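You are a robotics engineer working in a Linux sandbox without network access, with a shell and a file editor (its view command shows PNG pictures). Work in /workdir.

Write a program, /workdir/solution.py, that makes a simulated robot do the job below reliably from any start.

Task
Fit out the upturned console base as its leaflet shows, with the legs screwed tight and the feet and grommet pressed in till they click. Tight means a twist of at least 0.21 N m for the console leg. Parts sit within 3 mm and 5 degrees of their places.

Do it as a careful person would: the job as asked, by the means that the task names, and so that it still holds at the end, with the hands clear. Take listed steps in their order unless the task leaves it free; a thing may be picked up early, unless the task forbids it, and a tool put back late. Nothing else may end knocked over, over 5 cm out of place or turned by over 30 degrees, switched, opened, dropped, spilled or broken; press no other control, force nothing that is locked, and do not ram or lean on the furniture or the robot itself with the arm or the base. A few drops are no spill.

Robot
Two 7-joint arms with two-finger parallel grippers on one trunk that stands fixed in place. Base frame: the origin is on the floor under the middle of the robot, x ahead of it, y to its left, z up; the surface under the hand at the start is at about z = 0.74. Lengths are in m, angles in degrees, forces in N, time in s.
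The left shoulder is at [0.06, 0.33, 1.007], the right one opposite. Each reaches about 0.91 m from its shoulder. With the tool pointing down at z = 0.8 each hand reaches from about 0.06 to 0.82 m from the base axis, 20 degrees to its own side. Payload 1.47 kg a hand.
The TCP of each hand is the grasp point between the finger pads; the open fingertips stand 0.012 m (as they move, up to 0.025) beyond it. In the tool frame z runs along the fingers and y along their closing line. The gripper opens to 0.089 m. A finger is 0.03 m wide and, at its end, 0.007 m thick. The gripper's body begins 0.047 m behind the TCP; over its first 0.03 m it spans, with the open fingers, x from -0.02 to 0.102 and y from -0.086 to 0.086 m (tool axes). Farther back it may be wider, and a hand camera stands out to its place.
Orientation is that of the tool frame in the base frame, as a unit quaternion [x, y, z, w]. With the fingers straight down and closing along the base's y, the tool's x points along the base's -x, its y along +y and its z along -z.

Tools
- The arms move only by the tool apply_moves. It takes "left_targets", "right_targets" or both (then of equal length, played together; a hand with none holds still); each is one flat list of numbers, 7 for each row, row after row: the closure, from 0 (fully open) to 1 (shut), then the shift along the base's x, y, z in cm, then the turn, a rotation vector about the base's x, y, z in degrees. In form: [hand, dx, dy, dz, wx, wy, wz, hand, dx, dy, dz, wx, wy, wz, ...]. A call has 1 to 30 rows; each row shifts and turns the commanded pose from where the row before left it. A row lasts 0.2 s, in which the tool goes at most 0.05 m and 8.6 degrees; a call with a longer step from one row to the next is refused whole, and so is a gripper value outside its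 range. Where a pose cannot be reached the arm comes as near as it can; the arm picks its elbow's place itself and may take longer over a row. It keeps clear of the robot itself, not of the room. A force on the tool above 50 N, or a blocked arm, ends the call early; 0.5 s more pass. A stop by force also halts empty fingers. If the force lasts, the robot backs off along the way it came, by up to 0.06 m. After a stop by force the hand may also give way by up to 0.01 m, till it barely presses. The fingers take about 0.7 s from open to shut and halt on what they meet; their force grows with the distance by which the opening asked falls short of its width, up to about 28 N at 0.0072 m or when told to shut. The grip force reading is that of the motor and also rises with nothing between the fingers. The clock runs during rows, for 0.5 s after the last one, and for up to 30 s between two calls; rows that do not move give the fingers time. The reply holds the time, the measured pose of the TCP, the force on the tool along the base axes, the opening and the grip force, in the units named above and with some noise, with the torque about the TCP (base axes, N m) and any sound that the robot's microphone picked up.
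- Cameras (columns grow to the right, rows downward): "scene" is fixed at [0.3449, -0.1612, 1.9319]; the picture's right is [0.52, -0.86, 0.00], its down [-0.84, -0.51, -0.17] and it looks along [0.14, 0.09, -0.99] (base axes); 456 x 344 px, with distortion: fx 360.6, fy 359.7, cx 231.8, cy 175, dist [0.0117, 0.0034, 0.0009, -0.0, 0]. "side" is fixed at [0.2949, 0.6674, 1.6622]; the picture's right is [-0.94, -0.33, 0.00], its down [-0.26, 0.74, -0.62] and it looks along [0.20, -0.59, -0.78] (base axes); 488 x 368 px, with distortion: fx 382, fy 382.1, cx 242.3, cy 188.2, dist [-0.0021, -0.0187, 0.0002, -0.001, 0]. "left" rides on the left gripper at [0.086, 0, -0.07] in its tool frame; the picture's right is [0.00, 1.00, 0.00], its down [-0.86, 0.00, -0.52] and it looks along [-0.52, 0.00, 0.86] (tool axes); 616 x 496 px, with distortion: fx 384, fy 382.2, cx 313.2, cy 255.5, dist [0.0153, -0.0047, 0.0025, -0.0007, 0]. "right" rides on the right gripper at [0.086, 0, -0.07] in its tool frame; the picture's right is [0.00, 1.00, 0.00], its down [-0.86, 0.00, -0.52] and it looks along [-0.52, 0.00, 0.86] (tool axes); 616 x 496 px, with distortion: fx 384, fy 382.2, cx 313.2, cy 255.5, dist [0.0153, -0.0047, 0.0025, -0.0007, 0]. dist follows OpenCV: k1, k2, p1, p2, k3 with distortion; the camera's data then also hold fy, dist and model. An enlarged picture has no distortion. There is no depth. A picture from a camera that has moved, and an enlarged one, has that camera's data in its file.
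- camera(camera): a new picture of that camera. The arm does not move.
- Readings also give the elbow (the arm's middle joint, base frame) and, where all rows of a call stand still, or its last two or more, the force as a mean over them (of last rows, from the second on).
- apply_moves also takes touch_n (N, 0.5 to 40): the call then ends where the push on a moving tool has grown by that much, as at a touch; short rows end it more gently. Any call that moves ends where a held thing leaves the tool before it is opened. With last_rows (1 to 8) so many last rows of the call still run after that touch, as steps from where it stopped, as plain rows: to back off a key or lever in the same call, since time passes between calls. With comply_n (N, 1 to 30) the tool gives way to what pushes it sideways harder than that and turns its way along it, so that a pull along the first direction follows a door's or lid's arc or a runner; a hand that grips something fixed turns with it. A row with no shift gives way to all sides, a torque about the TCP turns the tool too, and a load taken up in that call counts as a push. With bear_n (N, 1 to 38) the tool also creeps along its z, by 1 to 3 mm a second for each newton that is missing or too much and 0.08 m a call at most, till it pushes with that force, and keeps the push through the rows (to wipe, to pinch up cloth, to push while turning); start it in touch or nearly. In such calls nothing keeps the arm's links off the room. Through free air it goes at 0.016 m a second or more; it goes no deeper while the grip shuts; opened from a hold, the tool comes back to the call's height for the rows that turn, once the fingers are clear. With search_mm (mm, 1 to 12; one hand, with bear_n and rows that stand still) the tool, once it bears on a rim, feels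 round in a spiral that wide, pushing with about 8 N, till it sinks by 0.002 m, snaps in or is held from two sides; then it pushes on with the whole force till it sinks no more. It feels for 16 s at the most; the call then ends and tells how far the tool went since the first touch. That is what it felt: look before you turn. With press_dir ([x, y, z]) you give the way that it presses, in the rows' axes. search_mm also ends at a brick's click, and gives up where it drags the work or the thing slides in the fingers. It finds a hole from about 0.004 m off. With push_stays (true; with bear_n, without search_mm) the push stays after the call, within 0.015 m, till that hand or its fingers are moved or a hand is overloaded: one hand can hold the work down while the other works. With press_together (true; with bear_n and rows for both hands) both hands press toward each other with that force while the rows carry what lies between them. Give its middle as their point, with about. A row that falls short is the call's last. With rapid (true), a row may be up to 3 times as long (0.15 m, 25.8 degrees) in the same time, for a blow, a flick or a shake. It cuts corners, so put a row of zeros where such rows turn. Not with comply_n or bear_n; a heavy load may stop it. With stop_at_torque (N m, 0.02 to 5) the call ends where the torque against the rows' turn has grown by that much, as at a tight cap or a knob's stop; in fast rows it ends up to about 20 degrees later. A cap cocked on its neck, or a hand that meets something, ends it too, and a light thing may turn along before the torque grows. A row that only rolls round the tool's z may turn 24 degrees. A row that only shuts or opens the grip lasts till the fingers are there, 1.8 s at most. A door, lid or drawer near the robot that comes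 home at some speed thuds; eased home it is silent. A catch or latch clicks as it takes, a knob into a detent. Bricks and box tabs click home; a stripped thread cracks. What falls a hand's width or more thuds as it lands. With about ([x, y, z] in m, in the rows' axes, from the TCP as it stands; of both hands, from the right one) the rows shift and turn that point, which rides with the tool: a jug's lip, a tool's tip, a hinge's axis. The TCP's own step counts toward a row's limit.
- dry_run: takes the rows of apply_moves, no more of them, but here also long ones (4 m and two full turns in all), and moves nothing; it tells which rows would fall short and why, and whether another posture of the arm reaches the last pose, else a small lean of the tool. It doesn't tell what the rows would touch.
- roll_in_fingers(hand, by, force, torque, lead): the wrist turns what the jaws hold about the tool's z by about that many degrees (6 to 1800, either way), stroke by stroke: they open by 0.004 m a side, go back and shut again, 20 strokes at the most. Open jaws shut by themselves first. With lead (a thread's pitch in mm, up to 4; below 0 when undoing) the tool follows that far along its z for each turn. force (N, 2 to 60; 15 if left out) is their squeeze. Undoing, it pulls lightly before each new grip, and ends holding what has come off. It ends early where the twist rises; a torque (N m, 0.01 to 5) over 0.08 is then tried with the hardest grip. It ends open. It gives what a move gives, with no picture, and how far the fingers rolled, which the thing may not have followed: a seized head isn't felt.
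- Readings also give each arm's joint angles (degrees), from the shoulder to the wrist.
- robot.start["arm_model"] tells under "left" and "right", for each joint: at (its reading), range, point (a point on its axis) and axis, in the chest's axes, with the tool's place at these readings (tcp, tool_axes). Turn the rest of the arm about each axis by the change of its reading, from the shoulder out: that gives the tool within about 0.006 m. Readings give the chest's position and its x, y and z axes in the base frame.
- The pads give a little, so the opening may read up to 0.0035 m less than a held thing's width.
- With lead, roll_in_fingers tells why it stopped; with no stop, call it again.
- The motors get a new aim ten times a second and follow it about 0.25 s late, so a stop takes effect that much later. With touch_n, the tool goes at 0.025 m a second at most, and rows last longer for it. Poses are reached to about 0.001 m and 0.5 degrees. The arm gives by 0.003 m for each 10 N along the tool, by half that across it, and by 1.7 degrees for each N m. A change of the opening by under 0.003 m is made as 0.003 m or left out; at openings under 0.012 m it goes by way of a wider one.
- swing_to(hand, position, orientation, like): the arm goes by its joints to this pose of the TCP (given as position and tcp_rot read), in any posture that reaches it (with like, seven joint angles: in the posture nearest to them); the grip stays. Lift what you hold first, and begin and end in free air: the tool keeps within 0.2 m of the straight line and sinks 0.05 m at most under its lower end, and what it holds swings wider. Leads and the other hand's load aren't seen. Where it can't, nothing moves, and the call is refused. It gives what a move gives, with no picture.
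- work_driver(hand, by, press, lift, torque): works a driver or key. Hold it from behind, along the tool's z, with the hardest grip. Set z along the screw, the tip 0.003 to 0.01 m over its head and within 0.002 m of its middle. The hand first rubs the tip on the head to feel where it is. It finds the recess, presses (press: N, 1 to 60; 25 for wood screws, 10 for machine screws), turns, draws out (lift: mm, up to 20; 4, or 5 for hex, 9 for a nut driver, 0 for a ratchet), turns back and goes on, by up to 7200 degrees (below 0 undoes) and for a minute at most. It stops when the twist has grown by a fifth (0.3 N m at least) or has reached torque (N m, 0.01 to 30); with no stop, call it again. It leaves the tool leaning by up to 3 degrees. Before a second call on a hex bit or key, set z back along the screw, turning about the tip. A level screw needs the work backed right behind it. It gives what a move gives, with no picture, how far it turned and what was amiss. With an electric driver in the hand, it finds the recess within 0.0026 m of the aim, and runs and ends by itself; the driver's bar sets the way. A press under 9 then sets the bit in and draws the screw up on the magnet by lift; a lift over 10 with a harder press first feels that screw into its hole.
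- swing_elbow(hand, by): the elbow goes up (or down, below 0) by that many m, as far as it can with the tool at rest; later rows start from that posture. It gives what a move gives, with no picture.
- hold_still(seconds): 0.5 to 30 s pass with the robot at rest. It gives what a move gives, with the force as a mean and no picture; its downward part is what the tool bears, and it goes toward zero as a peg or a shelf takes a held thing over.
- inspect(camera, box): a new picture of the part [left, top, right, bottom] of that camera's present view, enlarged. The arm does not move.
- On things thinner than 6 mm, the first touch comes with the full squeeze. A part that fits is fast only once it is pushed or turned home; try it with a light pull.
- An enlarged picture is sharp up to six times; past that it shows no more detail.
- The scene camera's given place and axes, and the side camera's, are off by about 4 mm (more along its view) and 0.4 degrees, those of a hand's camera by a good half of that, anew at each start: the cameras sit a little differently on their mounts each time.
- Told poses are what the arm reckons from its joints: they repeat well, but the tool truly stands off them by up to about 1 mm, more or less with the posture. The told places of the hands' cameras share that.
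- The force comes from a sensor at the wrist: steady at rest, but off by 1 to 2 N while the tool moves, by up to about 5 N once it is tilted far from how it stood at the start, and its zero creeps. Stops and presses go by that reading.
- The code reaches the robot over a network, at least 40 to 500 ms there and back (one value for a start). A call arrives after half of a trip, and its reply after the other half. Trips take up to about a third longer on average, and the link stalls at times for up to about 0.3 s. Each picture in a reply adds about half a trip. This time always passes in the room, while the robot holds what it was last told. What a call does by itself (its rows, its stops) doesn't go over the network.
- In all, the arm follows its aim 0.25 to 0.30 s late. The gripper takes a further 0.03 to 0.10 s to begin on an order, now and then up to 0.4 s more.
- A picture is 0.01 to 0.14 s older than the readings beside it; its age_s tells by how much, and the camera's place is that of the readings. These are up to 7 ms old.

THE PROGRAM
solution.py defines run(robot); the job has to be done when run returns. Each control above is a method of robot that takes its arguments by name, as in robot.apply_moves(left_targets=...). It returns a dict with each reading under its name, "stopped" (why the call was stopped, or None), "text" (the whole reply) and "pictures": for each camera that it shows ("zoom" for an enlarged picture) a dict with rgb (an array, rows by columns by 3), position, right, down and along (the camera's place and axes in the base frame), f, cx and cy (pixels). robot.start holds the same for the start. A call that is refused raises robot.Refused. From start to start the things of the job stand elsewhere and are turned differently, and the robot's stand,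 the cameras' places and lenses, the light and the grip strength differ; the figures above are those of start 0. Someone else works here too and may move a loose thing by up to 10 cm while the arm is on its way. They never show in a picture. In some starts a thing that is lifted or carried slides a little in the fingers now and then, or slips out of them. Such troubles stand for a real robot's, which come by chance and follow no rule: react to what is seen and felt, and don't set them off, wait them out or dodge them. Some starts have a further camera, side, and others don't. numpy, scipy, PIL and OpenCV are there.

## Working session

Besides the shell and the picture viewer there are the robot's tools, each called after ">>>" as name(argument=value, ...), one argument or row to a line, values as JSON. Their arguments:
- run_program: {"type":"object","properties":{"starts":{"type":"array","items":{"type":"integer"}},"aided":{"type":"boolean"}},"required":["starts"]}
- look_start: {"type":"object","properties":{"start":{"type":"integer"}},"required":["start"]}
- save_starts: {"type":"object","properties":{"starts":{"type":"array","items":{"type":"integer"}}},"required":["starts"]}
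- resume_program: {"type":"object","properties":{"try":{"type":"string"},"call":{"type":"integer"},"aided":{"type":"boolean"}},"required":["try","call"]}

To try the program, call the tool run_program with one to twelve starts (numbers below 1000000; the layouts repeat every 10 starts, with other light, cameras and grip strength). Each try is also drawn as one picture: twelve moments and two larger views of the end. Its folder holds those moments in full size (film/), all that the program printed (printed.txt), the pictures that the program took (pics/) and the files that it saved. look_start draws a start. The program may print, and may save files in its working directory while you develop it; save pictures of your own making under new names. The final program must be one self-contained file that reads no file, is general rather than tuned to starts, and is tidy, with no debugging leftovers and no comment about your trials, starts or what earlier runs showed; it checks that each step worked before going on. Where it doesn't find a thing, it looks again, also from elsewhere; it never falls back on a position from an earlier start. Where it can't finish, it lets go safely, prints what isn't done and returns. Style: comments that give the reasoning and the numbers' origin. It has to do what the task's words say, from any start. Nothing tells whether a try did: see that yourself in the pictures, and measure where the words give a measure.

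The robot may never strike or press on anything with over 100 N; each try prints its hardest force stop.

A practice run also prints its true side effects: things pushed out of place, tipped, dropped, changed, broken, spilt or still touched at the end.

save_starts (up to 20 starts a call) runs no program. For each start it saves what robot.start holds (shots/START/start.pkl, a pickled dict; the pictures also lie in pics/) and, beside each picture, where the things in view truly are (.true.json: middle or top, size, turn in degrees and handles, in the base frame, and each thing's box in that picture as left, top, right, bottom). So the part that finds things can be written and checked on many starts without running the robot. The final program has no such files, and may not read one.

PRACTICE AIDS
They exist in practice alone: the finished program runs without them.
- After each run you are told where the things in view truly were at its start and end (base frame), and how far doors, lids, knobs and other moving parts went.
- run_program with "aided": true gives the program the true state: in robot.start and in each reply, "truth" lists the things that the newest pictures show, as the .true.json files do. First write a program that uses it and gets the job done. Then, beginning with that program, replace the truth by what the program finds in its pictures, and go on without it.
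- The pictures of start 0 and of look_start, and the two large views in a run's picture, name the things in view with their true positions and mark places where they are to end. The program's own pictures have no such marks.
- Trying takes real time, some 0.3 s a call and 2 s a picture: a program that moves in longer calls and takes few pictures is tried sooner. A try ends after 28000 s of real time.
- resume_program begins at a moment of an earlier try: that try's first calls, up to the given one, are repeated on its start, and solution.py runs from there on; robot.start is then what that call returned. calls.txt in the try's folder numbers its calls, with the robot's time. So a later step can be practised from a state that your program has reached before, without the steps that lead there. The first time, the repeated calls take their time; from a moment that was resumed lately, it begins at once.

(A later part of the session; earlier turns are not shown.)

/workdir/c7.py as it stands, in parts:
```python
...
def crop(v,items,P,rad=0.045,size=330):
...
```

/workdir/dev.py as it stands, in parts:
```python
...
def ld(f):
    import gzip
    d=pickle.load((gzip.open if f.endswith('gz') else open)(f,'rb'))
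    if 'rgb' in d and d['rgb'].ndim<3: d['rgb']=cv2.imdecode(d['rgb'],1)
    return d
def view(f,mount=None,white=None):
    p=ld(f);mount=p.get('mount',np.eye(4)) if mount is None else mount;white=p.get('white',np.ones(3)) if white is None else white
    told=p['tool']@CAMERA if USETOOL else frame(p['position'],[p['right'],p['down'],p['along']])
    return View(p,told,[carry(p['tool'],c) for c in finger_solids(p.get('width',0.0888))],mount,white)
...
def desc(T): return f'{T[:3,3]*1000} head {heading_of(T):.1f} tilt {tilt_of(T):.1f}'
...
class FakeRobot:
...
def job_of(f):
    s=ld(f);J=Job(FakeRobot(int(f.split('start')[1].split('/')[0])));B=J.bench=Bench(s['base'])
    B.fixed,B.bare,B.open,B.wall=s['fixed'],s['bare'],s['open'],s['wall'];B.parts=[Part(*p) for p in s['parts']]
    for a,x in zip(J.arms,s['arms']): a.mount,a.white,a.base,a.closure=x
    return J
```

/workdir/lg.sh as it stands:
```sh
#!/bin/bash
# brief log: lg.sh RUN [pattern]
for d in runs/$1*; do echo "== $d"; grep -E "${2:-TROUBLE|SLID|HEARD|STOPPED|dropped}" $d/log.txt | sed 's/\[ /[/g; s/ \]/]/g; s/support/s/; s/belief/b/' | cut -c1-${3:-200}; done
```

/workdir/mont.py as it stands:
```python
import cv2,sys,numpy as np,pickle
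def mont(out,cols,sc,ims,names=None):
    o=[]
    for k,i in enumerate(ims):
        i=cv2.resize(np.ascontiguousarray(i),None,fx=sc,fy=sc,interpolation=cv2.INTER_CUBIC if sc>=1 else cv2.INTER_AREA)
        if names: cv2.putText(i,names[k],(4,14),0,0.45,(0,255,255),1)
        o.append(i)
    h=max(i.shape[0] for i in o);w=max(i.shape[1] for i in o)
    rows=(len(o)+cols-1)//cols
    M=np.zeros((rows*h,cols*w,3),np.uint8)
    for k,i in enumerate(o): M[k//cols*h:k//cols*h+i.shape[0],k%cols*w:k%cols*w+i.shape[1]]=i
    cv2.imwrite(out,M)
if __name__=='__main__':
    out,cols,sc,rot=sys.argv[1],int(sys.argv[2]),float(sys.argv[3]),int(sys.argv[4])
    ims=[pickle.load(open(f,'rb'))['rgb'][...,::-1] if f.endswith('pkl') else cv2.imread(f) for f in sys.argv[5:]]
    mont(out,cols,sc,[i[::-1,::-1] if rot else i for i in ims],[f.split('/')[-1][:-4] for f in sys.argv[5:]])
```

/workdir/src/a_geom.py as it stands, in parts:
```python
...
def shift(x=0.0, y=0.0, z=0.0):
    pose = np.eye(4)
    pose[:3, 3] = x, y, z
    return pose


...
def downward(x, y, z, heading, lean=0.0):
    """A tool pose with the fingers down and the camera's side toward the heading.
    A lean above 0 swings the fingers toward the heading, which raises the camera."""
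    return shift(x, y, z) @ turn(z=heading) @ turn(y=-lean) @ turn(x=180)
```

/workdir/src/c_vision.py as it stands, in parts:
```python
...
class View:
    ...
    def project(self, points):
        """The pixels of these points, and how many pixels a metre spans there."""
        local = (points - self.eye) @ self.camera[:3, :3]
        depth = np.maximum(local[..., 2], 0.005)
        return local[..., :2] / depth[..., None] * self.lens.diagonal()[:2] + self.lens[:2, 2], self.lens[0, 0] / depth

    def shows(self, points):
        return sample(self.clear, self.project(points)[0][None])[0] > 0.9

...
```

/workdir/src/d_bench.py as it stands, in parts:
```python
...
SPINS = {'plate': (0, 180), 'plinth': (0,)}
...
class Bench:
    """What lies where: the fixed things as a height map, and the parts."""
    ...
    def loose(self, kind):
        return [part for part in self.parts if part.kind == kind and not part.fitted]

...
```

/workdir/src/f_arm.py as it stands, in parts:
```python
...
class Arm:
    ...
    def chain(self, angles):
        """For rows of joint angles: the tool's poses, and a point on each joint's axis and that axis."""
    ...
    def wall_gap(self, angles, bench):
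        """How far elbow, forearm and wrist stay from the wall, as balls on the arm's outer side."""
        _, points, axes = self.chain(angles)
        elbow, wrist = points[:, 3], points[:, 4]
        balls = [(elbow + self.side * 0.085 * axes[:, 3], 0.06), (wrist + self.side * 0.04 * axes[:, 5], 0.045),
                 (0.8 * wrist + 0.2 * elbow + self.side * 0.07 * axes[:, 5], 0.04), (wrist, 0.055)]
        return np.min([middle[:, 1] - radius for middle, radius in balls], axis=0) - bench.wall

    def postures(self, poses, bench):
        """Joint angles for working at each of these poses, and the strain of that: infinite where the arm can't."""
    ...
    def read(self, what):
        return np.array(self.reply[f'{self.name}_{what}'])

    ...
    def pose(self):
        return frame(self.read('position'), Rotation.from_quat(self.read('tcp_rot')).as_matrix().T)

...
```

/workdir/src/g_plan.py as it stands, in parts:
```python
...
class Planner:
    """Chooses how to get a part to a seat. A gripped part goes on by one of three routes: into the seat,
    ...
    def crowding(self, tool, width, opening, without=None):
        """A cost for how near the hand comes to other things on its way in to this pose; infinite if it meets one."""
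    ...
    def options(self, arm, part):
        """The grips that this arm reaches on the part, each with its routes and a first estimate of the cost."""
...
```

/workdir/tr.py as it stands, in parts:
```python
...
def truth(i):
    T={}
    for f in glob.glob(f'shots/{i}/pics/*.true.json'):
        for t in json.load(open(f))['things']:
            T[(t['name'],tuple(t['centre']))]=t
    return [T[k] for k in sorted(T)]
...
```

```bash
cd /workdir && ./lg.sh 016 'TROUBLE|SLID|HEARD|STOPPED' 220; cat dev.py; cat sh.py
```

```text
== runs/016_start41
331s c279 p46 SLID [-1.1 0.4 -3.1][0. 0.2 0.3] s 0.92 err [0.3 0.7 0.3] dt 1
403s c336 p54 TROUBLE the leg slipped out of the left hand < persist fill deliver pick_up check_hold look rest call
404s c337 p54 STOPPED stopped in row 1 (left hand): the held thing left the tool; the commanded pose is now the measured one
886s c578 p90 TROUBLE the leg slipped out of the left hand < persist fill deliver pick_up check_hold look rest call
887s c579 p90 STOPPED stopped in row 1 (left hand): the held thing left the tool; the commanded pose is now the measured one
== runs/016_start42
657s c424 p66 TROUBLE no grip on the leg leads to its seat < persist fill deliver
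1118s c624 p95 TROUBLE no leg is in reach < persist fill deliver pick_up choose
1205s c701 p109 TROUBLE no leg is in reach < persist fill deliver pick_up choose
1289s c777 p123 TROUBLE no leg is in reach < persist fill deliver pick_up choose
1375s c853 p137 TROUBLE no leg is in reach < persist fill deliver pick_up choose
1462s c929 p151 TROUBLE no leg is in reach < persist fill deliver pick_up choose
1550s c1005 p165 TROUBLE no leg is in reach < persist fill deliver pick_up choose
== runs/016_start43
9s c5 p0 STOPPED stopped in row 3 (right hand): the arm was blocked (forearm on something outside); the commanded pose is now the measured one
9s c5 p0 TROUBLE stopped in row 3 (right hand): the arm was blocked (forearm on something outside); the commanded pose is now the measured one < persist <lambda> prepare move rows call
703s c432 p67 TROUBLE the leg is no longer where it was < persist fill deliver pick_up study
1026s c592 p93 TROUBLE no grip on the leg leads to its seat < persist fill deliver
== runs/016_start44
930s c518 p82 SLID [-0.1 -0.1 -1.5][0. -1.6 -0.1] s 0.86 err [0.2 0. -0.4] dt 0
== runs/016_start45
392s c291 p48 STOPPED stopped (left hand): the held thing left the tool; the commanded pose is now the measured one
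392s c291 p48 TROUBLE the plate slipped out of the left hand < persist fill deliver insert bring travel swing swing_to call
716s c539 p90 STOPPED stopped in row 3 (left hand): the held thing left the tool; the commanded pose is now the measured one
716s c539 p90 TROUBLE the leg slipped out of the left hand < persist fill deliver pick_up move rows call
829s c632 p106 TROUBLE the leg is no longer where it was < persist fill deliver pick_up study
== runs/016_start46
392s c300 p47 TROUBLE no plate is in reach < persist fill deliver pick_up choose
474s c375 p60 TROUBLE no plate is in reach < persist fill deliver pick_up choose
554s c449 p73 TROUBLE no plate is in reach < persist fill deliver pick_up choose
636s c523 p86 TROUBLE no plate is in reach < persist fill deliver pick_up choose
720s c597 p99 TROUBLE no plate is in reach < persist fill deliver pick_up choose
805s c671 p112 TROUBLE no plate is in reach < persist fill deliver pick_up choose
== runs/016_start47
9s c5 p0 STOPPED stopped in row 4 (right hand): the arm was blocked (forearm on something outside); the commanded pose is now the measured one
9s c5 p0 TROUBLE stopped in row 4 (right hand): the arm was blocked (forearm on something outside); the commanded pose is now the measured one < persist <lambda> prepare move rows call
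202s c169 p26 STOPPED stopped in row 3 (left hand): the held thing left the tool; the commanded pose is now the measured one
202s c169 p26 TROUBLE the grommet slipped out of the left hand < persist fill deliver set_down bring travel move rows call
278s c246 p40 TROUBLE no grommet is in reach < persist fill deliver pick_up choose
358s c322 p54 TROUBLE no grommet is in reach < persist fill deliver pick_up choose
438s c398 p68 TROUBLE no grommet is in reach < persist fill deliver pick_up choose
520s c474 p82 TROUBLE no grommet is in reach < persist fill deliver pick_up choose
599s c550 p96 TROUBLE no grommet is in reach < persist fill deliver pick_up choose
== runs/016_start48
274s c203 p31 STOPPED stopped in row 4 (left hand): the force on the tool passed its limit at 50 N (the readings are from after the stop); the commanded pose is now the measured one
510s c375 p60 SLID [0.7 0.2 0.5][-0. -1.8 -0.1] s 0.90 err [0.2 -0.4 1.] dt -0
546s c402 p64 SLID [1. 0.3 3.3][0. 0.4 -0.1] s 0.87 err [0.5 0. 0.5] dt 0
725s c451 p71 STOPPED stopped in row 3 (right hand): the held thing left the tool; the commanded pose is now the measured one
725s c451 p71 TROUBLE the leg slipped out of the right hand < persist fill deliver pick_up move rows call
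1465s c763 p123 TROUBLE no plinth is to be seen < persist fill deliver pick_up choose
== runs/016_start49
11s c5 p0 STOPPED stopped in row 3 (right hand): the arm was blocked (forearm on something outside); the commanded pose is now the measured one
11s c5 p0 TROUBLE stopped in row 3 (right hand): the arm was blocked (forearm on something outside); the commanded pose is now the measured one < persist <lambda> prepare move rows call
262s c185 p29 TROUBLE the grommet is no longer where it was < persist fill deliver pick_up study
957s c594 p96 TROUBLE no grip on the leg leads to its seat < persist fill deliver
1096s c703 p115 SLID [0.4 -0. 1.][0. -2.9 -0.2] s 0.90 err [0.1 -0.2 0.7] dt -0
1494s c822 p133 SLID [2.9 -0.1 -0.][0. 5. 0.3] s 0.86 err [0.9 -1.4 0.4] dt 2
1768s c932 p148 TROUBLE the plinth does not go into its seat < persist fill deliver insert
import pickle,numpy as np,cv2,glob,sys,time
from mont import mont
np.set_printoptions(precision=2,suppress=True,linewidth=170)
import os
for f in sorted(glob.glob('/workdir/src/?_*.py')): exec(compile(open(f).read(),f,'exec'))
def ld(f):
    import gzip
    d=pickle.load((gzip.open if f.endswith('gz') else open)(f,'rb'))
    if 'rgb' in d and d['rgb'].ndim<3: d['rgb']=cv2.imdecode(d['rgb'],1)
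    return d
def view(f,mount=None,white=None):
    p=ld(f);mount=p.get('mount',np.eye(4)) if mount is None else mount;white=p.get('white',np.ones(3)) if white is None else white
    told=p['tool']@CAMERA if USETOOL else frame(p['position'],[p['right'],p['down'],p['along']])
    return View(p,told,[carry(p['tool'],c) for c in finger_solids(p.get('width',0.0888))],mount,white)
USETOOL=False
def draw(v,items,im=None,gain=1.0):
    im=np.clip(v.rgb[...,::-1]*gain,0,255).astype(np.uint8).copy() if im is None else im
    for sh,T in items:
        P,px,s,n,o=v.edges(sh,T)
        for (u,w),oo in zip(px,o): cv2.circle(im,(int(round(u*16)),int(round(w*16))),10,(0,0,255) if oo else (0,255,255),-1,cv2.LINE_AA,4)
    return im
def desc(T): return f'{T[:3,3]*1000} head {heading_of(T):.1f} tilt {tilt_of(T):.1f}'
def dataset(R):
    i=int(R.split('start')[1]);from tr import truth
    T=truth(i%10);by=[t for t in T if t['name']=='console base'][0]['centre'][1];out={}
    for h in('left','right'):
        z=np.load(f'{R}/touch_{h}.npy')[1,0]-fingertip(0)
        vs=[view(f'{R}/cal_{h}{k}.pkl') for k in range(5)]
        m,b,n,e=calibrate(vs,shift(0.585,by,z))
        w=[np.median(v.rgb[(v.silhouette(BASE.solids[:1],b)>0)&(v.clear>0.5)],0) for v in vs]
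        white=np.mean(w,0);white/=white.mean()
        out[h]=dict(m=m,b=b,n=n,e=e,w=np.array(w),white=white,views=[view(f'{R}/sv_{h}{k}.pkl',m,white) for k in range(6)],cal=[view(f'{R}/cal_{h}{k}.pkl',m,white) for k in range(5)])
    return T,out
DESC=desc
def LOG(*a): print(*a)

def GRIP(g,p):
    T=p.pose@g.tool
    return f'w{g.width}/{g.opening} bite{g.bite} pitch{g.pitch} lean{180-tilt_of(T):.0f} slope{np.degrees(np.arcsin(T[2,1])):.0f} h{heading_of(T):.0f}'

class FakeRobot:
    class Refused(Exception): pass
    def __init__(s,i): s.start=ld(f'/workdir/shots/{i%10}/start.pkl')
def job_of(f):
    s=ld(f);J=Job(FakeRobot(int(f.split('start')[1].split('/')[0])));B=J.bench=Bench(s['base'])
    B.fixed,B.bare,B.open,B.wall=s['fixed'],s['bare'],s['open'],s['wall'];B.parts=[Part(*p) for p in s['parts']]
    for a,x in zip(J.arms,s['arms']): a.mount,a.white,a.base,a.closure=x
    return J
# show pictures of a run with the expected hold drawn
from dev import *
R=sys.argv[1];ims=[];names=[]
for n in sys.argv[4:]:
    if '_' in n: R=n;continue
    f=f'runs/{R}/p{int(n):03d}.pkl';p=ld(f);v=view(f)
    ims.append(draw(v,[(SHAPES[p['kind']],p['tool']@inverse(p['hold']))] if p['kind'] else []));names.append(n)
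mont('v/a.png',int(sys.argv[2]),float(sys.argv[3]),ims,names)
```

```bash
cd /workdir && for s in 43 47 49; do head -7 runs/016_start$s/mycalls.txt | cut -c1-260; echo; done; python - <<'E'
from dev import *
for i in range(20):
    s=ld(f'shots/{i}/start.pkl')
    print(i, np.array(s['right_position']), np.array(s['right_joint angles']), np.array(s['right_elbow']), '| L', np.array(s['left_position']), s['chest position'])
E
cat tr.py
```

```text
1 1.5 left {'left_targets': 4} [ 419.2  280.3 1069.9] h-180.0 t179.8 w 88.8 F [0.  0.1 0.3] [  48.  -28.  -32.  122.  -14.   82. -158.] 
2 5.6 left swing [ 400.   329.9 1050.4] h0.3 t179.8 w 88.8 F [-0.1 -0.1  0.1] [  0. -27.   0. 129.   0.  78.   0.] 
3 6.8 left {'seconds': 0.5} [ 399.8  329.8 1050.4] h0.2 t179.8 w 88.8 F [-0.1 -0.1  0.2] [  0. -27.  -0. 129.   0.  78.   0.] 
4 7.7 left {'left_targets': 1} [ 399.8  329.6 1049. ] h-0.5 t179.6 w 88.8 F [-0.1  0.   0.1] [  0. -27.   0. 129.  -0.  78.   0.] 
5 8.9 right {'right_targets': 6} [ 429.2 -192.5 1012.2] h-179.8 t179.8 w 88.8 F [ 0.2  0.2 -0.4] [  80.  -27.  -50.  125.  -21.   74. -141.] ['the right forearm leant on something, up to 23 N', 'stops so far: 1', 'stopped in row 3 (right hand): the arm was blo
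6 11.6 right {'right_targets': 9, 'touch_n': 15} [ 429.  -193.1 1056.9] h-179.8 t179.7 w 88.8 F [ 0.2  0.2 -0.1] [  79.  -27.  -47.  118.  -20.   81. -142.] ['the right forearm leant on something, up to 8 N', 'stops so far: 1']
7 15.3 right swing [ 399.9 -330.3 1049.4] h-0.2 t179.9 w 88.8 F [-0.2  0.4 -0.1] [  0. -27.  -0. 129.  -0.  78.   0.] ['the right forearm leant on something, up to 9 N', 'stops so far: 1']

1 1.8 left {'left_targets': 6} [ 419.8  281.1 1070. ] h-180.0 t179.9 w 88.8 F [ 0.4 -0.4 -0.3] [  48.  -27.  -32.  122.  -14.   82. -159.] 
2 5.7 left swing [ 400.   329.7 1050.4] h0.2 t179.6 w 88.8 F [ 0.1 -0.1 -0.1] [  0. -28.  -0. 129.  -0.  78.   0.] 
3 6.8 left {'seconds': 0.5} [ 399.8  329.8 1050.3] h0.1 t179.6 w 88.8 F [ 0.1  0.  -0.1] [  0. -27.  -0. 129.  -0.  78.   0.] 
4 7.6 left {'left_targets': 1} [ 400.9  330.2 1049.5] h0.1 t179.6 w 88.8 F [ 0.  -0.3 -0.4] [  0. -27.  -0. 129.  -0.  78.   0.] 
5 8.8 right {'right_targets': 5} [ 468.3 -272.9 1023.1] h179.9 t179.8 w 88.8 F [-0.2  0.   0. ] [  72.  -24.  -54.  120.  -20.   75. -154.] ['the right forearm leant on something, up to 13 N', 'stops so far: 1', 'stopped in row 4 (right hand): the arm was bloc
6 11.2 right {'right_targets': 9, 'touch_n': 15} [ 467.8 -273.3 1068.2] h180.0 t179.8 w 88.8 F [ 0.   0.  -0.1] [  72.  -24.  -52.  114.  -19.   82. -155.] ['the right forearm leant on something, up to 5 N', 'stops so far: 1']
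7 15.0 right swing [ 400.  -329.7 1049.9] h-0.2 t179.9 w 88.8 F [ 0.   0.1 -0.4] [  0. -27.  -0. 129.  -0.  78.   0.] ['stops so far: 1']

1 2.7 left {'left_targets': 10} [ 420.   280.4 1070.4] h-180.0 t179.9 w 88.9 F [0.1 0.  0.2] [  26.  -23.  -15.  122.   -6.   81. -167.] 
2 7.0 left swing [ 400.3  329.8 1050.2] h-0.1 t179.9 w 88.9 F [-0.1  0.1  0.2] [ -1. -27.   1. 129.   0.  78.  -0.] 
3 8.2 left {'seconds': 0.5} [ 400.2  329.8 1050.1] h-0.1 t179.9 w 88.9 F [0.1 0.1 0.3] [ -1. -27.   1. 129.   0.  78.  -1.] 
4 9.3 left {'left_targets': 1} [ 400.2  329.8 1050.1] h-0.1 t179.9 w 88.9 F [0.  0.1 0.2] [ -1. -27.   1. 129.   0.  78.  -1.] 
5 10.6 right {'right_targets': 3} [ 432.1 -251.7 1039.7] h-179.9 t179.9 w 88.9 F [-0.1  0.  -0.1] [  62.  -27.  -41.  124.  -18.   78. -152.] ['the right forearm leant on something, up to 20 N', 'stops so far: 1', 'stopped in row 3 (right hand): the arm was bl
6 13.2 right {'right_targets': 9, 'touch_n': 15} [ 432.2 -251.7 1084.8] h-179.9 t179.9 w 88.9 F [ 0.   0.  -0.1] [  62.  -26.  -39.  116.  -16.   85. -152.] ['stops so far: 1']
7 17.1 right swing [ 400.4 -329.9 1049.6] h0.1 t179.7 w 88.9 F [0.  0.  0.2] [  0. -27.  -0. 129.   0.  78.  -0.] ['stops so far: 1']

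0 [ 0.46 -0.4   1.08] [-60.9 -20.   42.3 113.   13.4  82.4 157.8] [ 0.06 -0.26  1.3 ] | L [0.39 0.04 1.07] [-0.0, -0.0001, 1.0071]
1 [ 0.44 -0.25  1.1 ] [  84.7  -35.7  -51.2  111.5  -27.1   92.4 -141.7] [ 0.09 -0.48  1.26] | L [0.46 0.04 1.02] [-0.0002, 0.0002, 1.0071]
2 [ 0.38 -0.26  1.09] [  74.7  -42.7  -40.7  121.5  -26.3   93.1 -139.2] [ 0.05 -0.5   1.25] | L [0.39 0.04 1.1 ] [-0.0001, -0.0001, 1.007]
3 [ 0.43 -0.17  1.  ] [  82.7  -23.6  -51.5  124.9  -19.3   71.4 -140. ] [ 0.09 -0.42  1.29] | L [0.43 0.17 1.02] [0.0, -0.0, 1.007]
4 [ 0.49 -0.31  1.04] [  68.5  -19.   -57.   114.7  -16.3   76.4 -163.1] [ 0.08 -0.41  1.29] | L [0.37 0.12 1.08] [0.0003, 0.0001, 1.0069]
5 [ 0.42 -0.18  1.07] [  57.   -19.5  -29.2  116.3   -9.5   80.9 -149.3] [ 0.05 -0.39  1.3 ] | L [0.45 0.11 1.05] [0.0, -0.0001, 1.007]
6 [ 0.44 -0.3   1.02] [-64.7 -37.1  53.8 124.7  29.5  80.7 157.6] [ 0.03 -0.17  1.26] | L [0.45 0.09 1.05] [-0.0, 0.0, 1.0068]
7 [ 0.35 -0.18  1.1 ] [  51.2  -30.2  -16.7  121.6   -8.3   87.6 -143. ] [ 0.01 -0.42  1.29] | L [0.38 0.1  1.07] [0.0, -0.0, 1.0068]
8 [ 0.44 -0.31  1.06] [-63.5 -36.1  50.1 120.4  27.   85.2 158.1] [ 0.03 -0.18  1.26] | L [0.45 0.11 1.05] [-0.0001, 0.0, 1.007]
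9 [ 0.46 -0.35  1.01] [-56.4 -23.6  46.4 124.8  17.6  72.8 162.1] [ 0.05 -0.24  1.29] | L [0.44 0.13 1.06] [0.0001, -0.0001, 1.0071]
10 [ 0.4  -0.23  1.07] [  50.1  -28.5  -26.6  124.   -12.5   81.9 -151.9] [ 0.01 -0.42  1.29] | L [0.39 0.04 1.1 ] [-0.0, 0.0, 1.007]
11 [ 0.48 -0.33  1.01] [  72.3  -27.8  -61.2  120.3  -25.    75.4 -159.1] [ 0.07 -0.45  1.28] | L [0.46 0.04 1.02] [0.0002, -0.0001, 1.0069]
12 [ 0.48 -0.3   1.01] [  73.1  -25.1  -59.7  121.1  -22.5   73.4 -157.3] [ 0.07 -0.44  1.28] | L [0.45 0.11 1.  ] [0.0002, -0.0001, 1.007]
13 [ 0.41 -0.22  1.09] [  55.9  -26.8  -29.6  118.   -12.9   85.9 -150. ] [ 0.03 -0.42  1.29] | L [0.43 0.16 1.01] [-0.0001, 0.0001, 1.0071]
14 [ 0.35 -0.18  1.1 ] [  51.2  -30.4  -16.8  121.7   -8.5   87.7 -143. ] [ 0.01 -0.42  1.28] | L [0.42 0.19 1.  ] [0.0002, 0.0, 1.0069]
15 [ 0.39 -0.26  1.08] [  43.8  -31.2  -22.9  124.5  -11.7   84.8 -155. ] [-0.01 -0.42  1.28] | L [0.45 0.12 1.01] [-0.0001, -0.0001, 1.007]
16 [ 0.5  -0.31  1.03] [-92.1 -47.8  68.4 111.9  43.6  90.1 147.5] [ 0.12 -0.13  1.22] | L [0.44 0.13 1.01] [-0.0001, 0.0001, 1.0069]
17 [ 0.43 -0.18  1.06] [  56.   -19.2  -28.6  117.8   -9.3   79.4 -149.6] [ 0.05 -0.39  1.3 ] | L [0.45 0.1  1.03] [0.0001, 0.0001, 1.0068]
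18 [ 0.47 -0.37  1.03] [-64.7 -23.2  49.9 120.2  18.   75.9 158.2] [ 0.06 -0.24  1.29] | L [0.38 0.11 1.07] [0.0001, 0.0, 1.0069]
19 [ 0.51 -0.4   1.08] [-85.5 -17.6  66.6 104.5  16.3  82.9 158. ] [ 0.1  -0.26  1.29] | L [0.39 0.07 1.1 ] [-0.0, 0.0001, 1.0072]
import json,glob,sys,pickle
def truth(i):
    T={}
    for f in glob.glob(f'shots/{i}/pics/*.true.json'):
        for t in json.load(open(f))['things']:
            T[(t['name'],tuple(t['centre']))]=t
    return [T[k] for k in sorted(T)]
if __name__=='__main__':
  for i in map(int,sys.argv[1:]):
    d=pickle.load(open(f'shots/{i}/start.pkl','rb'))
    print('start',i,list(d['pictures']),d['left_position'],d['right_position'],d['chest position'])
    for t in truth(i): print('  ',t['name'][-6:],t['centre'],t['yaw'],t['tilt'],t['foot_top_z'],{k:v for k,v in t.items() if k not in('name','centre','yaw','tilt','foot_top_z','size','box')} or '')
```

```bash
cd /workdir && python - <<'E'
from dev import *
from tr import truth
for i in range(20):
    r=FakeRobot(0); r.start=ld(f'shots/{i}/start.pkl')
    by=[t for t in truth(i) if t['name']=='console base'][0]['centre'][1]
    B=Bench(shift(z=0.77));B.wall=by-0.53
    a=Arm(r,'right',[])
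    j0=a.read('joint angles')
    out=[]
    for g in (a.parked,downward(0.42,-0.2,1.05,0)):
        j1=a.postures(g,B)[0][0]
        way=np.linspace(j0,j1,9)
        out.append((a.wall_gap(way,B)*1000).round().astype(int))
    print(i,'wall',round(B.wall,3),*out)
E
grep -h "leant" runs/0*/mycalls.txt | cut -c1-60,100-260 | head -20
```

```text
0 wall -0.55 [ 95 103 108 112 114 115 106  91  75] [ 95 109 122 124 111  98  86  75  65]
1 wall -0.65 [ 54  55  62  74  90 109 131 153 175] [ 54  62  72  86 101 117 134 150 165]
2 wall -0.65 [ 31  40  53  70  90 111 133 155 175] [ 31  44  60  77  96 115 133 150 165]
3 wall -0.55 [ 1 -3 -4  1  9 21 36 54 75] [ 1  4  8 15 23 32 43 54 65]
4 wall -0.55 [ 1  0  3  8 16 27 40 57 75] [ 1  6 12 18 26 35 44 54 65]
5 wall -0.55 [27 25 26 28 33 41 50 62 75] [27 30 34 38 43 48 53 59 65]
6 wall -0.5 [142 137 128 117 105  88  66  44  25] [142 146 149 151 137 123 110  98  86]
7 wall -0.55 [ 2  8 14 22 32 42 52 63 75] [ 2 11 19 27 36 44 51 58 65]
8 wall -0.55 [186 179 170 160 149 135 114  94  75] [186 185 182 158 132 109  89  75  65]
9 wall -0.55 [136 138 138 136 133 120 106  91  75] [136 145 145 130 115 100  87  75  65]
10 wall -0.55 [-5  1  9 18 28 39 50 62 75] [-5  4 13 22 32 40 49 57 65]
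11 wall -0.65 [ 62  67  75  87 100 117 135 154 175] [ 62  72  83  95 108 122 137 151 165]
12 wall -0.65 [ 75  78  84  93 105 119 136 155 175] [ 75  83  92 103 114 126 139 152 165]
13 wall -0.55 [-3  2  8 16 25 36 48 61 75] [-3  6 14 23 31 40 49 57 65]
14 wall -0.55 [ 1  7 14 22 31 41 52 63 75] [ 1 10 18 27 35 43 51 58 65]
15 wall -0.55 [-7  1 10 20 31 42 53 64 75] [-7  3 12 22 32 41 49 57 65]
16 wall -0.5 [155 164 161 147 128 106  86  53  25] [155 175 173 163 127  87  54  29  15]
17 wall -0.55 [29 27 27 30 35 42 51 62 75] [29 32 35 39 44 49 54 59 65]
18 wall -0.55 [122 127 129 130 128 125 110  93  75] [122 134 143 135 119 104  89  76  65]
19 wall -0.55 [ 99 112 122 128 130 129 118  98  75] [ 99 120 137 140 127 113  97  80  65]
5 8.9 right {'right_targets': 6} [ 429.2 -192.5 1012.2] h-17 80.  -27.  -50.  125.  -21.   74. -141.] ['the right forearm leant on something, up to 23 N', 'stops so far: 1', 'stopped in row 3 (right hand): the arm was blo
6 11.6 right {'right_targets': 9, 'touch_n': 15} [ 429.  -19.2  0.2 -0.1] [  79.  -27.  -47.  118.  -20.   81. -142.] ['the right forearm leant on something, up to 8 N', 'stops so far: 1']
7 15.3 right swing [ 399.9 -330.3 1049.4] h-0.2 t179.9 w 88.9.  -0.  78.   0.] ['the right forearm leant on something, up to 9 N', 'stops so far: 1']
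5 8.8 right {'right_targets': 5} [ 468.3 -272.9 1023.1] h17972.  -24.  -54.  120.  -20.   75. -154.] ['the right forearm leant on something, up to 13 N', 'stops so far: 1', 'stopped in row 4 (right hand): the arm was bloc
6 11.2 right {'right_targets': 9, 'touch_n': 15} [ 467.8 -27   0.  -0.1] [  72.  -24.  -52.  114.  -19.   82. -155.] ['the right forearm leant on something, up to 5 N', 'stops so far: 1']
5 10.6 right {'right_targets': 3} [ 432.1 -251.7 1039.7] h-1  62.  -27.  -41.  124.  -18.   78. -152.] ['the right forearm leant on something, up to 20 N', 'stops so far: 1', 'stopped in row 3 (right hand): the arm was bl
```

```bash
cd /workdir && python - <<'E'
from dev import *
from tr import truth
S=[]
for i in range(20):
    r=FakeRobot(0); r.start=ld(f'shots/{i}/start.pkl')
    by=[t for t in truth(i) if t['name']=='console base'][0]['centre'][1]
    B=Bench(shift(z=0.77));B.wall=by-0.53
    S.append((Arm(r,'right',[]),B))
B0=Bench(shift(z=0.77))
for x,y,z in itertools.product((0.42,0.48,0.55),(-0.15,-0.2,-0.25),(1.05,1.1)):
    g=downward(x,y,z,0);drop=[];end=[];bows=[]
    for a,B in S:
        j0=a.read('joint angles');j1=a.postures(g,B0)[0][0]
        way=np.linspace(j0,j1,25);G=a.wall_gap(way,B)
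        drop.append(min(G.min(),0.02)-min(G[0],0.02));end.append(G[-1])
        path=a.chain(way)[0];bows.append(np.linalg.norm(path[:, :3, 3] - np.linspace(path[0, :3, 3], path[-1, :3, 3], 25), axis=1).max())
    print(x,y,z,round(min(drop)*1000,1),round(min(end)*1000),round(max(bows),2))
E
./lg.sh 016_start42 . 200 | sed -n '/^5[0-9][0-9]s/,/^1205/p' | grep -v found | head -80
```

```text
0.42 -0.15 1.05 0.0 23 0.1
0.42 -0.15 1.1 0.0 24 0.1
0.42 -0.2 1.05 -5.1 15 0.09
0.42 -0.2 1.1 -4.1 16 0.09
0.42 -0.25 1.05 -5.7 14 0.09
0.42 -0.25 1.1 -5.0 15 0.09
0.48 -0.15 1.05 0.0 44 0.11
0.48 -0.15 1.1 0.0 45 0.11
0.48 -0.2 1.05 0.0 32 0.11
0.48 -0.2 1.1 0.0 33 0.11
0.48 -0.25 1.05 0.0 27 0.1
0.48 -0.25 1.1 0.0 27 0.11
0.55 -0.15 1.05 0.0 63 0.14
0.55 -0.15 1.1 0.0 65 0.14
0.55 -0.2 1.05 0.0 48 0.13
0.55 -0.2 1.1 0.0 49 0.13
0.55 -0.25 1.05 0.0 37 0.13
0.55 -0.25 1.1 0.0 38 0.13
501s c379 p60 insert [0. 0.7 5.7][0.1 -0.1 0.3] [0.2 0.4 0.8] []
556s c382 p60 screw 900.0 6 None []
604s c383 p60 screw 500.0 5 the twist at the wrist rose to the torque asked for []
606s c386 p61 seat [0. 0.1 0.4][-0.1 -0.1 -0.1] s 0.89 err [0.2 -1. 0.7] dt 0
606s c386 p61 DONE far right leg
606s c386 p61 choose near right leg right [744.5 -482.5 756.6] h105.5 t90.0 into_other_hand cost 9.1 w32/42 bite12 pitch90 lean0 slope0 h16 3
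616s c392 p62 study [745. -483. 755.3] h105.9 t90.0 s 0.77 b 0.81 err [-0. -1. -0.7] dt 0
618s c395 p63 study [745.1 -482.8 756.] h105.9 t90.1 s 0.79 b 0.83 err [0.1 -0.8 0.] dt 0
618s c395 p63 choose near right leg right [745.1 -482.8 756.] h105.9 t90.0 into_other_hand cost 9.5 w32/52 bite12 pitch90 lean0 slope0 h16 3
624s c399 p63 grip 31.7 [0.1 0.5 0.][0.3 -0.3 -0.] [0.1 0.1 0.2]
627s c402 p64 hold [0.6 0.1 -0.7][0. 0. 0.] s 0.87 err [-0.7 -0.7 0.7] dt 0
635s c408 p65 hold [0.2 0. -0.3][0. 0. -0.] s 0.89 err [0.5 -0.4 0.6] dt 0
648s c416 p65 grip 32.0 [0.6 -0.2 0.1][-0. 0.1 -0.1] [-1.6 1.9 0.2]
657s c424 p66 hold [-0.5 0.4 0.1][0. -0. -0.2] s 0.87 err [-0.1 0.1 0.5] dt -0
657s c424 p66 TROUBLE no grip on the leg leads to its seat < persist fill deliver
667s c430 p67 hold [-0.3 -0.2 0.][0. -0. 0.3] s 0.86 err [0.1 0.1 -0.1] dt 0
671s c432 p67 set down [0.1 -0. 0.1][0.1 0.1 -0.1] True
686s c444 p68 seat [0.1 -1. 0.3][-0.1 0.2 -0.] s 0.30 err [-90. 0.4 0.6] dt 0
687s c446 p69 seat [-1.6 -0.1 -0.2][-0.1 -0.2 0.] s 0.32 err [-88.1 0. 5.1] dt 0
760s c514 p81 choose near right leg left [787.8 109.3 755.2] h99.7 t90.0 into_other_hand cost 9.9 w32/52 bite7 pitch105 lean15 slope0 h10 1
774s c523 p82 study [786.2 109.1 753.3] h99.4 t90.0 s 0.81 b 0.82 err [0.2 0.1 -2.7] dt 0
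777s c526 p83 study [786.2 109. 754.1] h99.4 t90.4 s 0.80 b 0.83 err [0.2 0. -1.9] dt 0
777s c526 p83 choose near right leg left [786.2 109. 755.1] h99.4 t90.0 into_other_hand cost 10.2 w32/52 bite7 pitch105 lean15 slope0 h9 1
782s c529 p83 grip 32.0 [0.3 -0.2 0.2][0. -0. 0.2] [-0.5 0. 0.2]
785s c532 p84 hold [-0. 0. -0.1][0. 0. -0.4] s 0.76 err [-0.5 -0.1 -1.6] dt 0
795s c540 p85 hold [0.1 -0. -0.1][-0. 0. 0.1] s 0.79 err [-0.9 -0.9 -0.3] dt -0
808s c548 p85 grip 32.0 [0.5 0.4 0.3][0.3 -0. -0.4] [-0.6 -0.9 0.3]
817s c556 p86 hold [-0.5 -0.2 -0.7][-0. -0. 0.3] s 0.87 err [0.6 -0.4 -0.9] dt -0
826s c563 p87 hold [-0. 0. -0.2][-0. -0. 0.2] s 0.88 err [-0. -0.5 0.5] dt -1
830s c565 p87 insert [0.2 -0. 9.1][0.1 0.2 0.2] [-0.9 -0.1 -0.1] []
832s c566 p87 insert [-0. 0.3 5.2][-0.4 0.3 0.1] [-3.9 -1.1 5.9] []
898s c569 p87 screw 900.0 7 None []
945s c570 p87 screw 523.0 6 the twist at the wrist rose to the torque asked for []
947s c573 p88 seat [0.4 0.1 0.4][0.1 -0.1 0.2] s 0.89 err [-0.1 -0.7 0.7] dt 0
947s c573 p88 DONE near right leg
947s c573 p88 choose far left leg right [720.1 49.1 756.3] h161.2 t90.0 into_other_hand cost 12.1 w32/42 bite3 pitch105 lean15 slope0 h71 2
955s c579 p89 study [720.2 47.8 756.4] h160.3 t92.6 s 0.79 b 0.85 err [1.2 -0.2 0.4] dt 3
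957s c582 p90 study [720. 47.6 756.2] h160.5 t93.6 s 0.79 b 0.84 err [1. -0.4 0.2] dt 4
957s c582 p90 choose far left leg right [720. 47.6 756.2] h160.3 t90.0 into_other_hand cost 12.2 w32/42 bite3 pitch105 lean15 slope0 h70 2
962s c585 p90 grip 32.0 [0.8 -0.9 -0.][-0. 0.2 0.] [-0.5 -0.3 0.2]
965s c588 p91 hold [0.2 0. -0.4][-0. -0. 0.4] s 0.83 err [0.2 -0.8 -0.6] dt -0
972s c594 p92 hold [0. 0.1 -0.2][-0. -0. -0.1] s 0.86 err [0.3 -0.1 -0.8] dt 0
984s c602 p92 grip 32.0 [0.4 0.2 0.8][0. -0.3 -0.3] [-2. 1.4 0.2]
993s c610 p93 hold [-0.4 0.3 -0.4][-0. 0. -0.4] s 0.89 err [-0.7 -0. 0.1] dt 1
999s c615 p94 hold [0.2 0.1 0.][-0. 0. -0.3] s 0.88 err [0.4 0.6 0.2] dt -1
1003s c617 p94 insert [1. -0.2 5.4][0.2 -0.2 0.] [-1.1 0.7 0.3] []
1067s c620 p94 screw 900.0 7 None []
1116s c621 p94 screw 533.0 6 the twist at the wrist rose to the torque asked for []
1118s c624 p95 seat [-0.1 0.2 0.4][0. -0.1 0.] s 0.90 err [0.2 -0.2 0.3] dt 0
1118s c624 p95 DONE far left leg
1118s c624 p95 TROUBLE no leg is in reach < persist fill deliver pick_up choose
1135s c634 p96 seat [0.9 -1.5 0.2][0.2 0. -0.] s 0.27 err [-89.8 1.8 0.2] dt 0
1136s c636 p97 seat [0.2 -0.3 0.3][0.1 0.2 -0.] s 0.29 err [-89.8 0.4 5.3] dt 0
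```

```bash
cd /workdir && ls runs/016_start42/*.gz runs/016_start46/*.gz runs/016_start47/*.gz | tr '\n' ' '; ./lg.sh 016_start46 . 160 | sed -n '1,200p' | grep -E "plate|TROUBLE" | head -40; ./lg.sh 016_start47 . 160 | grep -E "grommet|hold|grip" | head -20; ls runs/016_start47 | grep -v pkl
```

```text
runs/016_start42/state1005.gz runs/016_start42/state206.gz runs/016_start42/state237.gz runs/016_start42/state264.gz runs/016_start42/state295.gz runs/016_start42/state325.gz runs/016_start42/state386.gz runs/016_start42/state424.gz runs/016_start42/state573.gz runs/016_start42/state624.gz runs/016_start42/state701.gz runs/016_start42/state777.gz runs/016_start42/state853.gz runs/016_start42/state929.gz runs/016_start46/state173.gz runs/016_start46/state204.gz runs/016_start46/state237.gz runs/016_start46/state300.gz runs/016_start46/state375.gz runs/016_start46/state449.gz runs/016_start46/state523.gz runs/016_start46/state597.gz runs/016_start46/state671.gz runs/016_start47/state169.gz runs/016_start47/state246.gz runs/016_start47/state322.gz runs/016_start47/state398.gz runs/016_start47/state474.gz runs/016_start47/state5.gz runs/016_start47/state550.gz 174s c142 p23 found plate 0.78 [818.3 -308.3 750.3] h0.2 t0.0
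174s c142 p23 found plate 0.75 [755.8 226.4 749.2] h149.0 t0.0
174s c142 p23 found plate 0.75 [510.1 -301.1 755.7] h90.1 t0.0
174s c142 p23 found plate 0.77 [447.4 238.4 751.7] h37.9 t22.5
221s c173 p28 choose far right plate right [510.1 -301.1 755.7] h90.1 t0.0 into_seat cost -0.6 w28/48 bite3 pitch0 lean0 slope0 h0 1
231s c183 p30 choose far right plate right [508.7 -300.9 754.6] h90.1 t0.0 into_seat cost -0.5 w28/48 bite3 pitch0 lean0 slope0 h0 1
263s c204 p33 DONE far right plate
263s c204 p33 choose near right plate left [755.8 226.4 749.2] h149.0 t0.0 into_seat cost 0.3 w28/48 bite3 pitch0 lean0 slope0 h29 2
277s c216 p35 choose near right plate left [755.2 226.3 749.8] h148.9 t0.0 into_seat cost 0.3 w28/48 bite3 pitch0 lean0 slope0 h29 1
309s c237 p38 DONE near right plate
309s c237 p38 choose far left plate right [818.3 -308.3 750.3] h0.2 t0.0 onto_bench cost 5.9 w38/58 bite3 pitch15 lean15 slope0 h0 1
323s c249 p40 choose far left plate right [818. -308.5 749.4] h-0.0 t0.0 onto_bench cost 6.0 w38/58 bite3 pitch15 lean15 slope0 h-0 1
345s c265 p42 choose far left plate left [380. 140. 750.2] h60.0 t0.0 into_seat cost -0.2 w28/48 bite3 pitch0 lean0 slope0 h-30 1
358s c278 p44 choose far left plate left [379.5 142.7 750.1] h60.1 t0.0 into_seat cost -0.2 w28/48 bite3 pitch0 lean0 slope0 h-30 1
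392s c300 p47 DONE far left plate
392s c300 p47 TROUBLE no plate is in reach < persist fill deliver pick_up choose
474s c375 p60 found plate 0.77 [447.9 238.2 751.9] h37.6 t22.6
474s c375 p60 TROUBLE no plate is in reach < persist fill deliver pick_up choose
554s c449 p73 found plate 0.78 [447.6 238.3 751.6] h37.9 t22.4
554s c449 p73 TROUBLE no plate is in reach < persist fill deliver pick_up choose
636s c523 p86 found plate 0.78 [447.1 238.5 750.4] h37.8 t22.2
636s c523 p86 TROUBLE no plate is in reach < persist fill deliver pick_up choose
720s c597 p99 found plate 0.79 [447.3 238.2 751.4] h37.9 t22.2
720s c597 p99 TROUBLE no plate is in reach < persist fill deliver pick_up choose
805s c671 p112 found plate 0.78 [446.8 238.7 750.7] h37.9 t22.2
805s c671 p112 TROUBLE no plate is in reach < persist fill deliver pick_up choose
170s c147 p23 found grommet 0.77 [756.1 127.5 752.3] h-44.0 t0.0
170s c147 p23 choose grommet left [756.1 127.5 752.3] h-44.0 t0.0 onto_bench cost 5.1 w44/64 bite12 pitch15 lean15 slope0 h-14 1
188s c159 p25 choose grommet left [755.6 127.2 750.9] h58.4 t0.0 onto_bench cost 5.2 w44/64 bite12 pitch15 lean15 slope0 h-17 1
193s c162 p25 grip 43.2 [0.4 -1. 0.6][0.1 -0.1 0.4] [0. -0.2 -0.4]
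195s c165 p26 hold [0.6 0.2 -0.4][0. -0. -0.2] s 0.92 err [-0.3 -0.1 -0.2] dt 0
202s c169 p26 TROUBLE the grommet slipped out of the left hand < persist fill deliver set_down bring travel move rows call
278s c246 p40 found grommet 0.62 [455.9 -31.3 751.8] h-46.0 t180.0
278s c246 p40 dropped grommet 0.45 [498.6 -491.1 766.5] h-1.9 t68.0
278s c246 p40 TROUBLE no grommet is in reach < persist fill deliver pick_up choose
358s c322 p54 found grommet 0.62 [456.3 -31.3 752.] h17.3 t180.0
358s c322 p54 dropped grommet 0.4 [725. 449.8 759.6] h-179.7 t71.4
358s c322 p54 TROUBLE no grommet is in reach < persist fill deliver pick_up choose
438s c398 p68 found grommet 0.62 [455.8 -31. 751.1] h23.6 t180.0
438s c398 p68 dropped grommet 0.41 [724.6 450.1 758.8] h-179.5 t71.4
438s c398 p68 dropped grommet 0.39 [515. -493.8 760.6] h-1.4 t68.6
438s c398 p68 TROUBLE no grommet is in reach < persist fill deliver pick_up choose
520s c474 p82 found grommet 0.62 [456.2 -31.3 752.2] h43.5 t180.0
520s c474 p82 TROUBLE no grommet is in reach < persist fill deliver pick_up choose
599s c550 p96 found grommet 0.63 [456.4 -31.3 752.3] h9.8 t180.0
599s c550 p96 dropped grommet 0.39 [717.2 451.6 761.6] h-174.3 t67.3
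calls.txt
film
film.png
log.txt
mycalls.txt
pics
printed.txt
solution.py
state169.gz
state246.gz
state322.gz
state398.gz
state474.gz
state5.gz
state550.gz
```

```bash
cd /workdir && cat > crop.py <<'E'
# crop.py: best crops of a place from a run's pictures
from dev import *
import dev; dev.USETOOL=True
def crops(R,pics,pt,n=2,half=0.07):
    c=[]
    for k in pics:
        try: v=view(f'runs/{R}/p{k:03d}.pkl')
        except FileNotFoundError: continue
        P=np.array([pt])
        if v.shows(P)[0]:
            px,s=v.project(P);c.append((-s[0],k,v,px[0]))
    out=[]
    for s,k,v,px in sorted(c,key=lambda t:t[0])[:n]:
        z=200/(half*-s);M=np.array([[z,0,200-z*px[0]],[0,z,200-z*px[1]]])
        out.append((cv2.warpAffine(np.clip(v.rgb[...,::-1],0,255).astype(np.uint8),M,(400,400),flags=cv2.INTER_CUBIC),f'{R[-2:]}:{k}'))
    return out
if __name__=='__main__':
    o=[]
    for a in sys.argv[1:]:
        R,p,pt=a.split(':');a,b=map(int,p.split('-'));o+=crops(R,range(a,b+1),eval(pt))
    mont('v/a.png',min(len(o),4) if len(o)!=6 else 3,1,[x for x,_ in o],[n for _,n in o])
E
python crop.py 016_start42:98-109:0.462,-0.168,0.756 016_start46:49-60:0.447,0.238,0.752 016_start47:28-40:0.456,-0.031,0.752
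```

```text
(no output)
```

View /workdir/v/a.png

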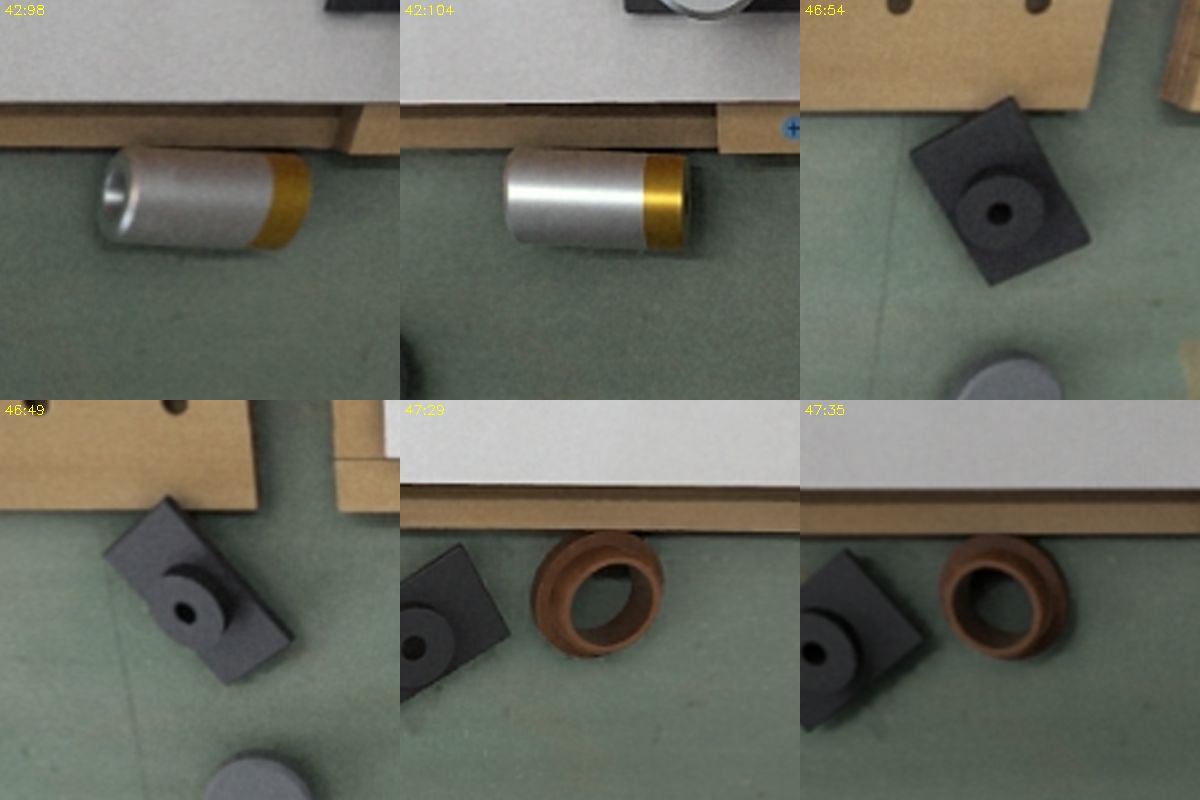

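```bash
cd /workdir && cat > why.py <<'E'
from dev import *
def why(J,part,seat):
    P=Planner(J.bench,J.arms,seat)
    for arm in J.arms:
        C=Counter();works={}
        for cost,g,route in P.options(arm,part):
            k=(g.width,route.__name__)
            if cost==np.inf: C[k+('reach',)]+=1;continue
            if P.crowding(part.pose@g.tool,g.width,g.opening,part)==np.inf: C[k+('crowd',)]+=1;continue
            case = route, g.width, tuple(g.tool[slice(3) if part.kind in SPINS else 2].round(4).flat)
            if case not in works: works[case]=route(P,arm,part,g.tool,g.width) is not None
            C[k+('OK' if works[case] else 'route',g.pitch)]+=1
        print(arm.name,dict(C))
if __name__=='__main__':
    J=job_of(sys.argv[1]);kind=sys.argv[2]
    for part in J.bench.loose(kind):
        print(desc(part.pose),part.pose[:3,2]);why(J,part,[s for s in J.seats if s.kind==kind][-1])
E
time python why.py runs/016_start46/state375.gz plate; python why.py runs/016_start47/state246.gz grommet
```

```text
[447.88 238.2  751.87] head 37.6 tilt 22.6 [-0.27  0.28  0.92]
left {(28, 'into_seat', 'reach'): 48, (28, 'onto_bench', 'reach'): 48, (38, 'onto_bench', 'crowd'): 54, (38, 'onto_bench', 'reach'): 142, (62, 'onto_bench', 'crowd'): 104, (62, 'onto_bench', 'reach'): 60, (62, 'into_other_hand', 'reach'): 16, (62, 'into_other_hand', 'crowd'): 16}
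right {(28, 'into_seat', 'reach'): 48, (28, 'onto_bench', 'reach'): 48, (38, 'onto_bench', 'reach'): 196, (62, 'onto_bench', 'reach'): 164, (62, 'into_other_hand', 'reach'): 32}
[455.94 -31.25 751.79] head -46.0 tilt 180.0 [-0. -0. -1.]
left {(44, 'into_other_hand', 'crowd'): 688, (44, 'into_other_hand', 'reach'): 608}
right {(44, 'into_other_hand', 'crowd'): 732, (44, 'into_other_hand', 'reach'): 564}
real	0m0.921s
user	0m0.928s
sys	0m0.078s
```

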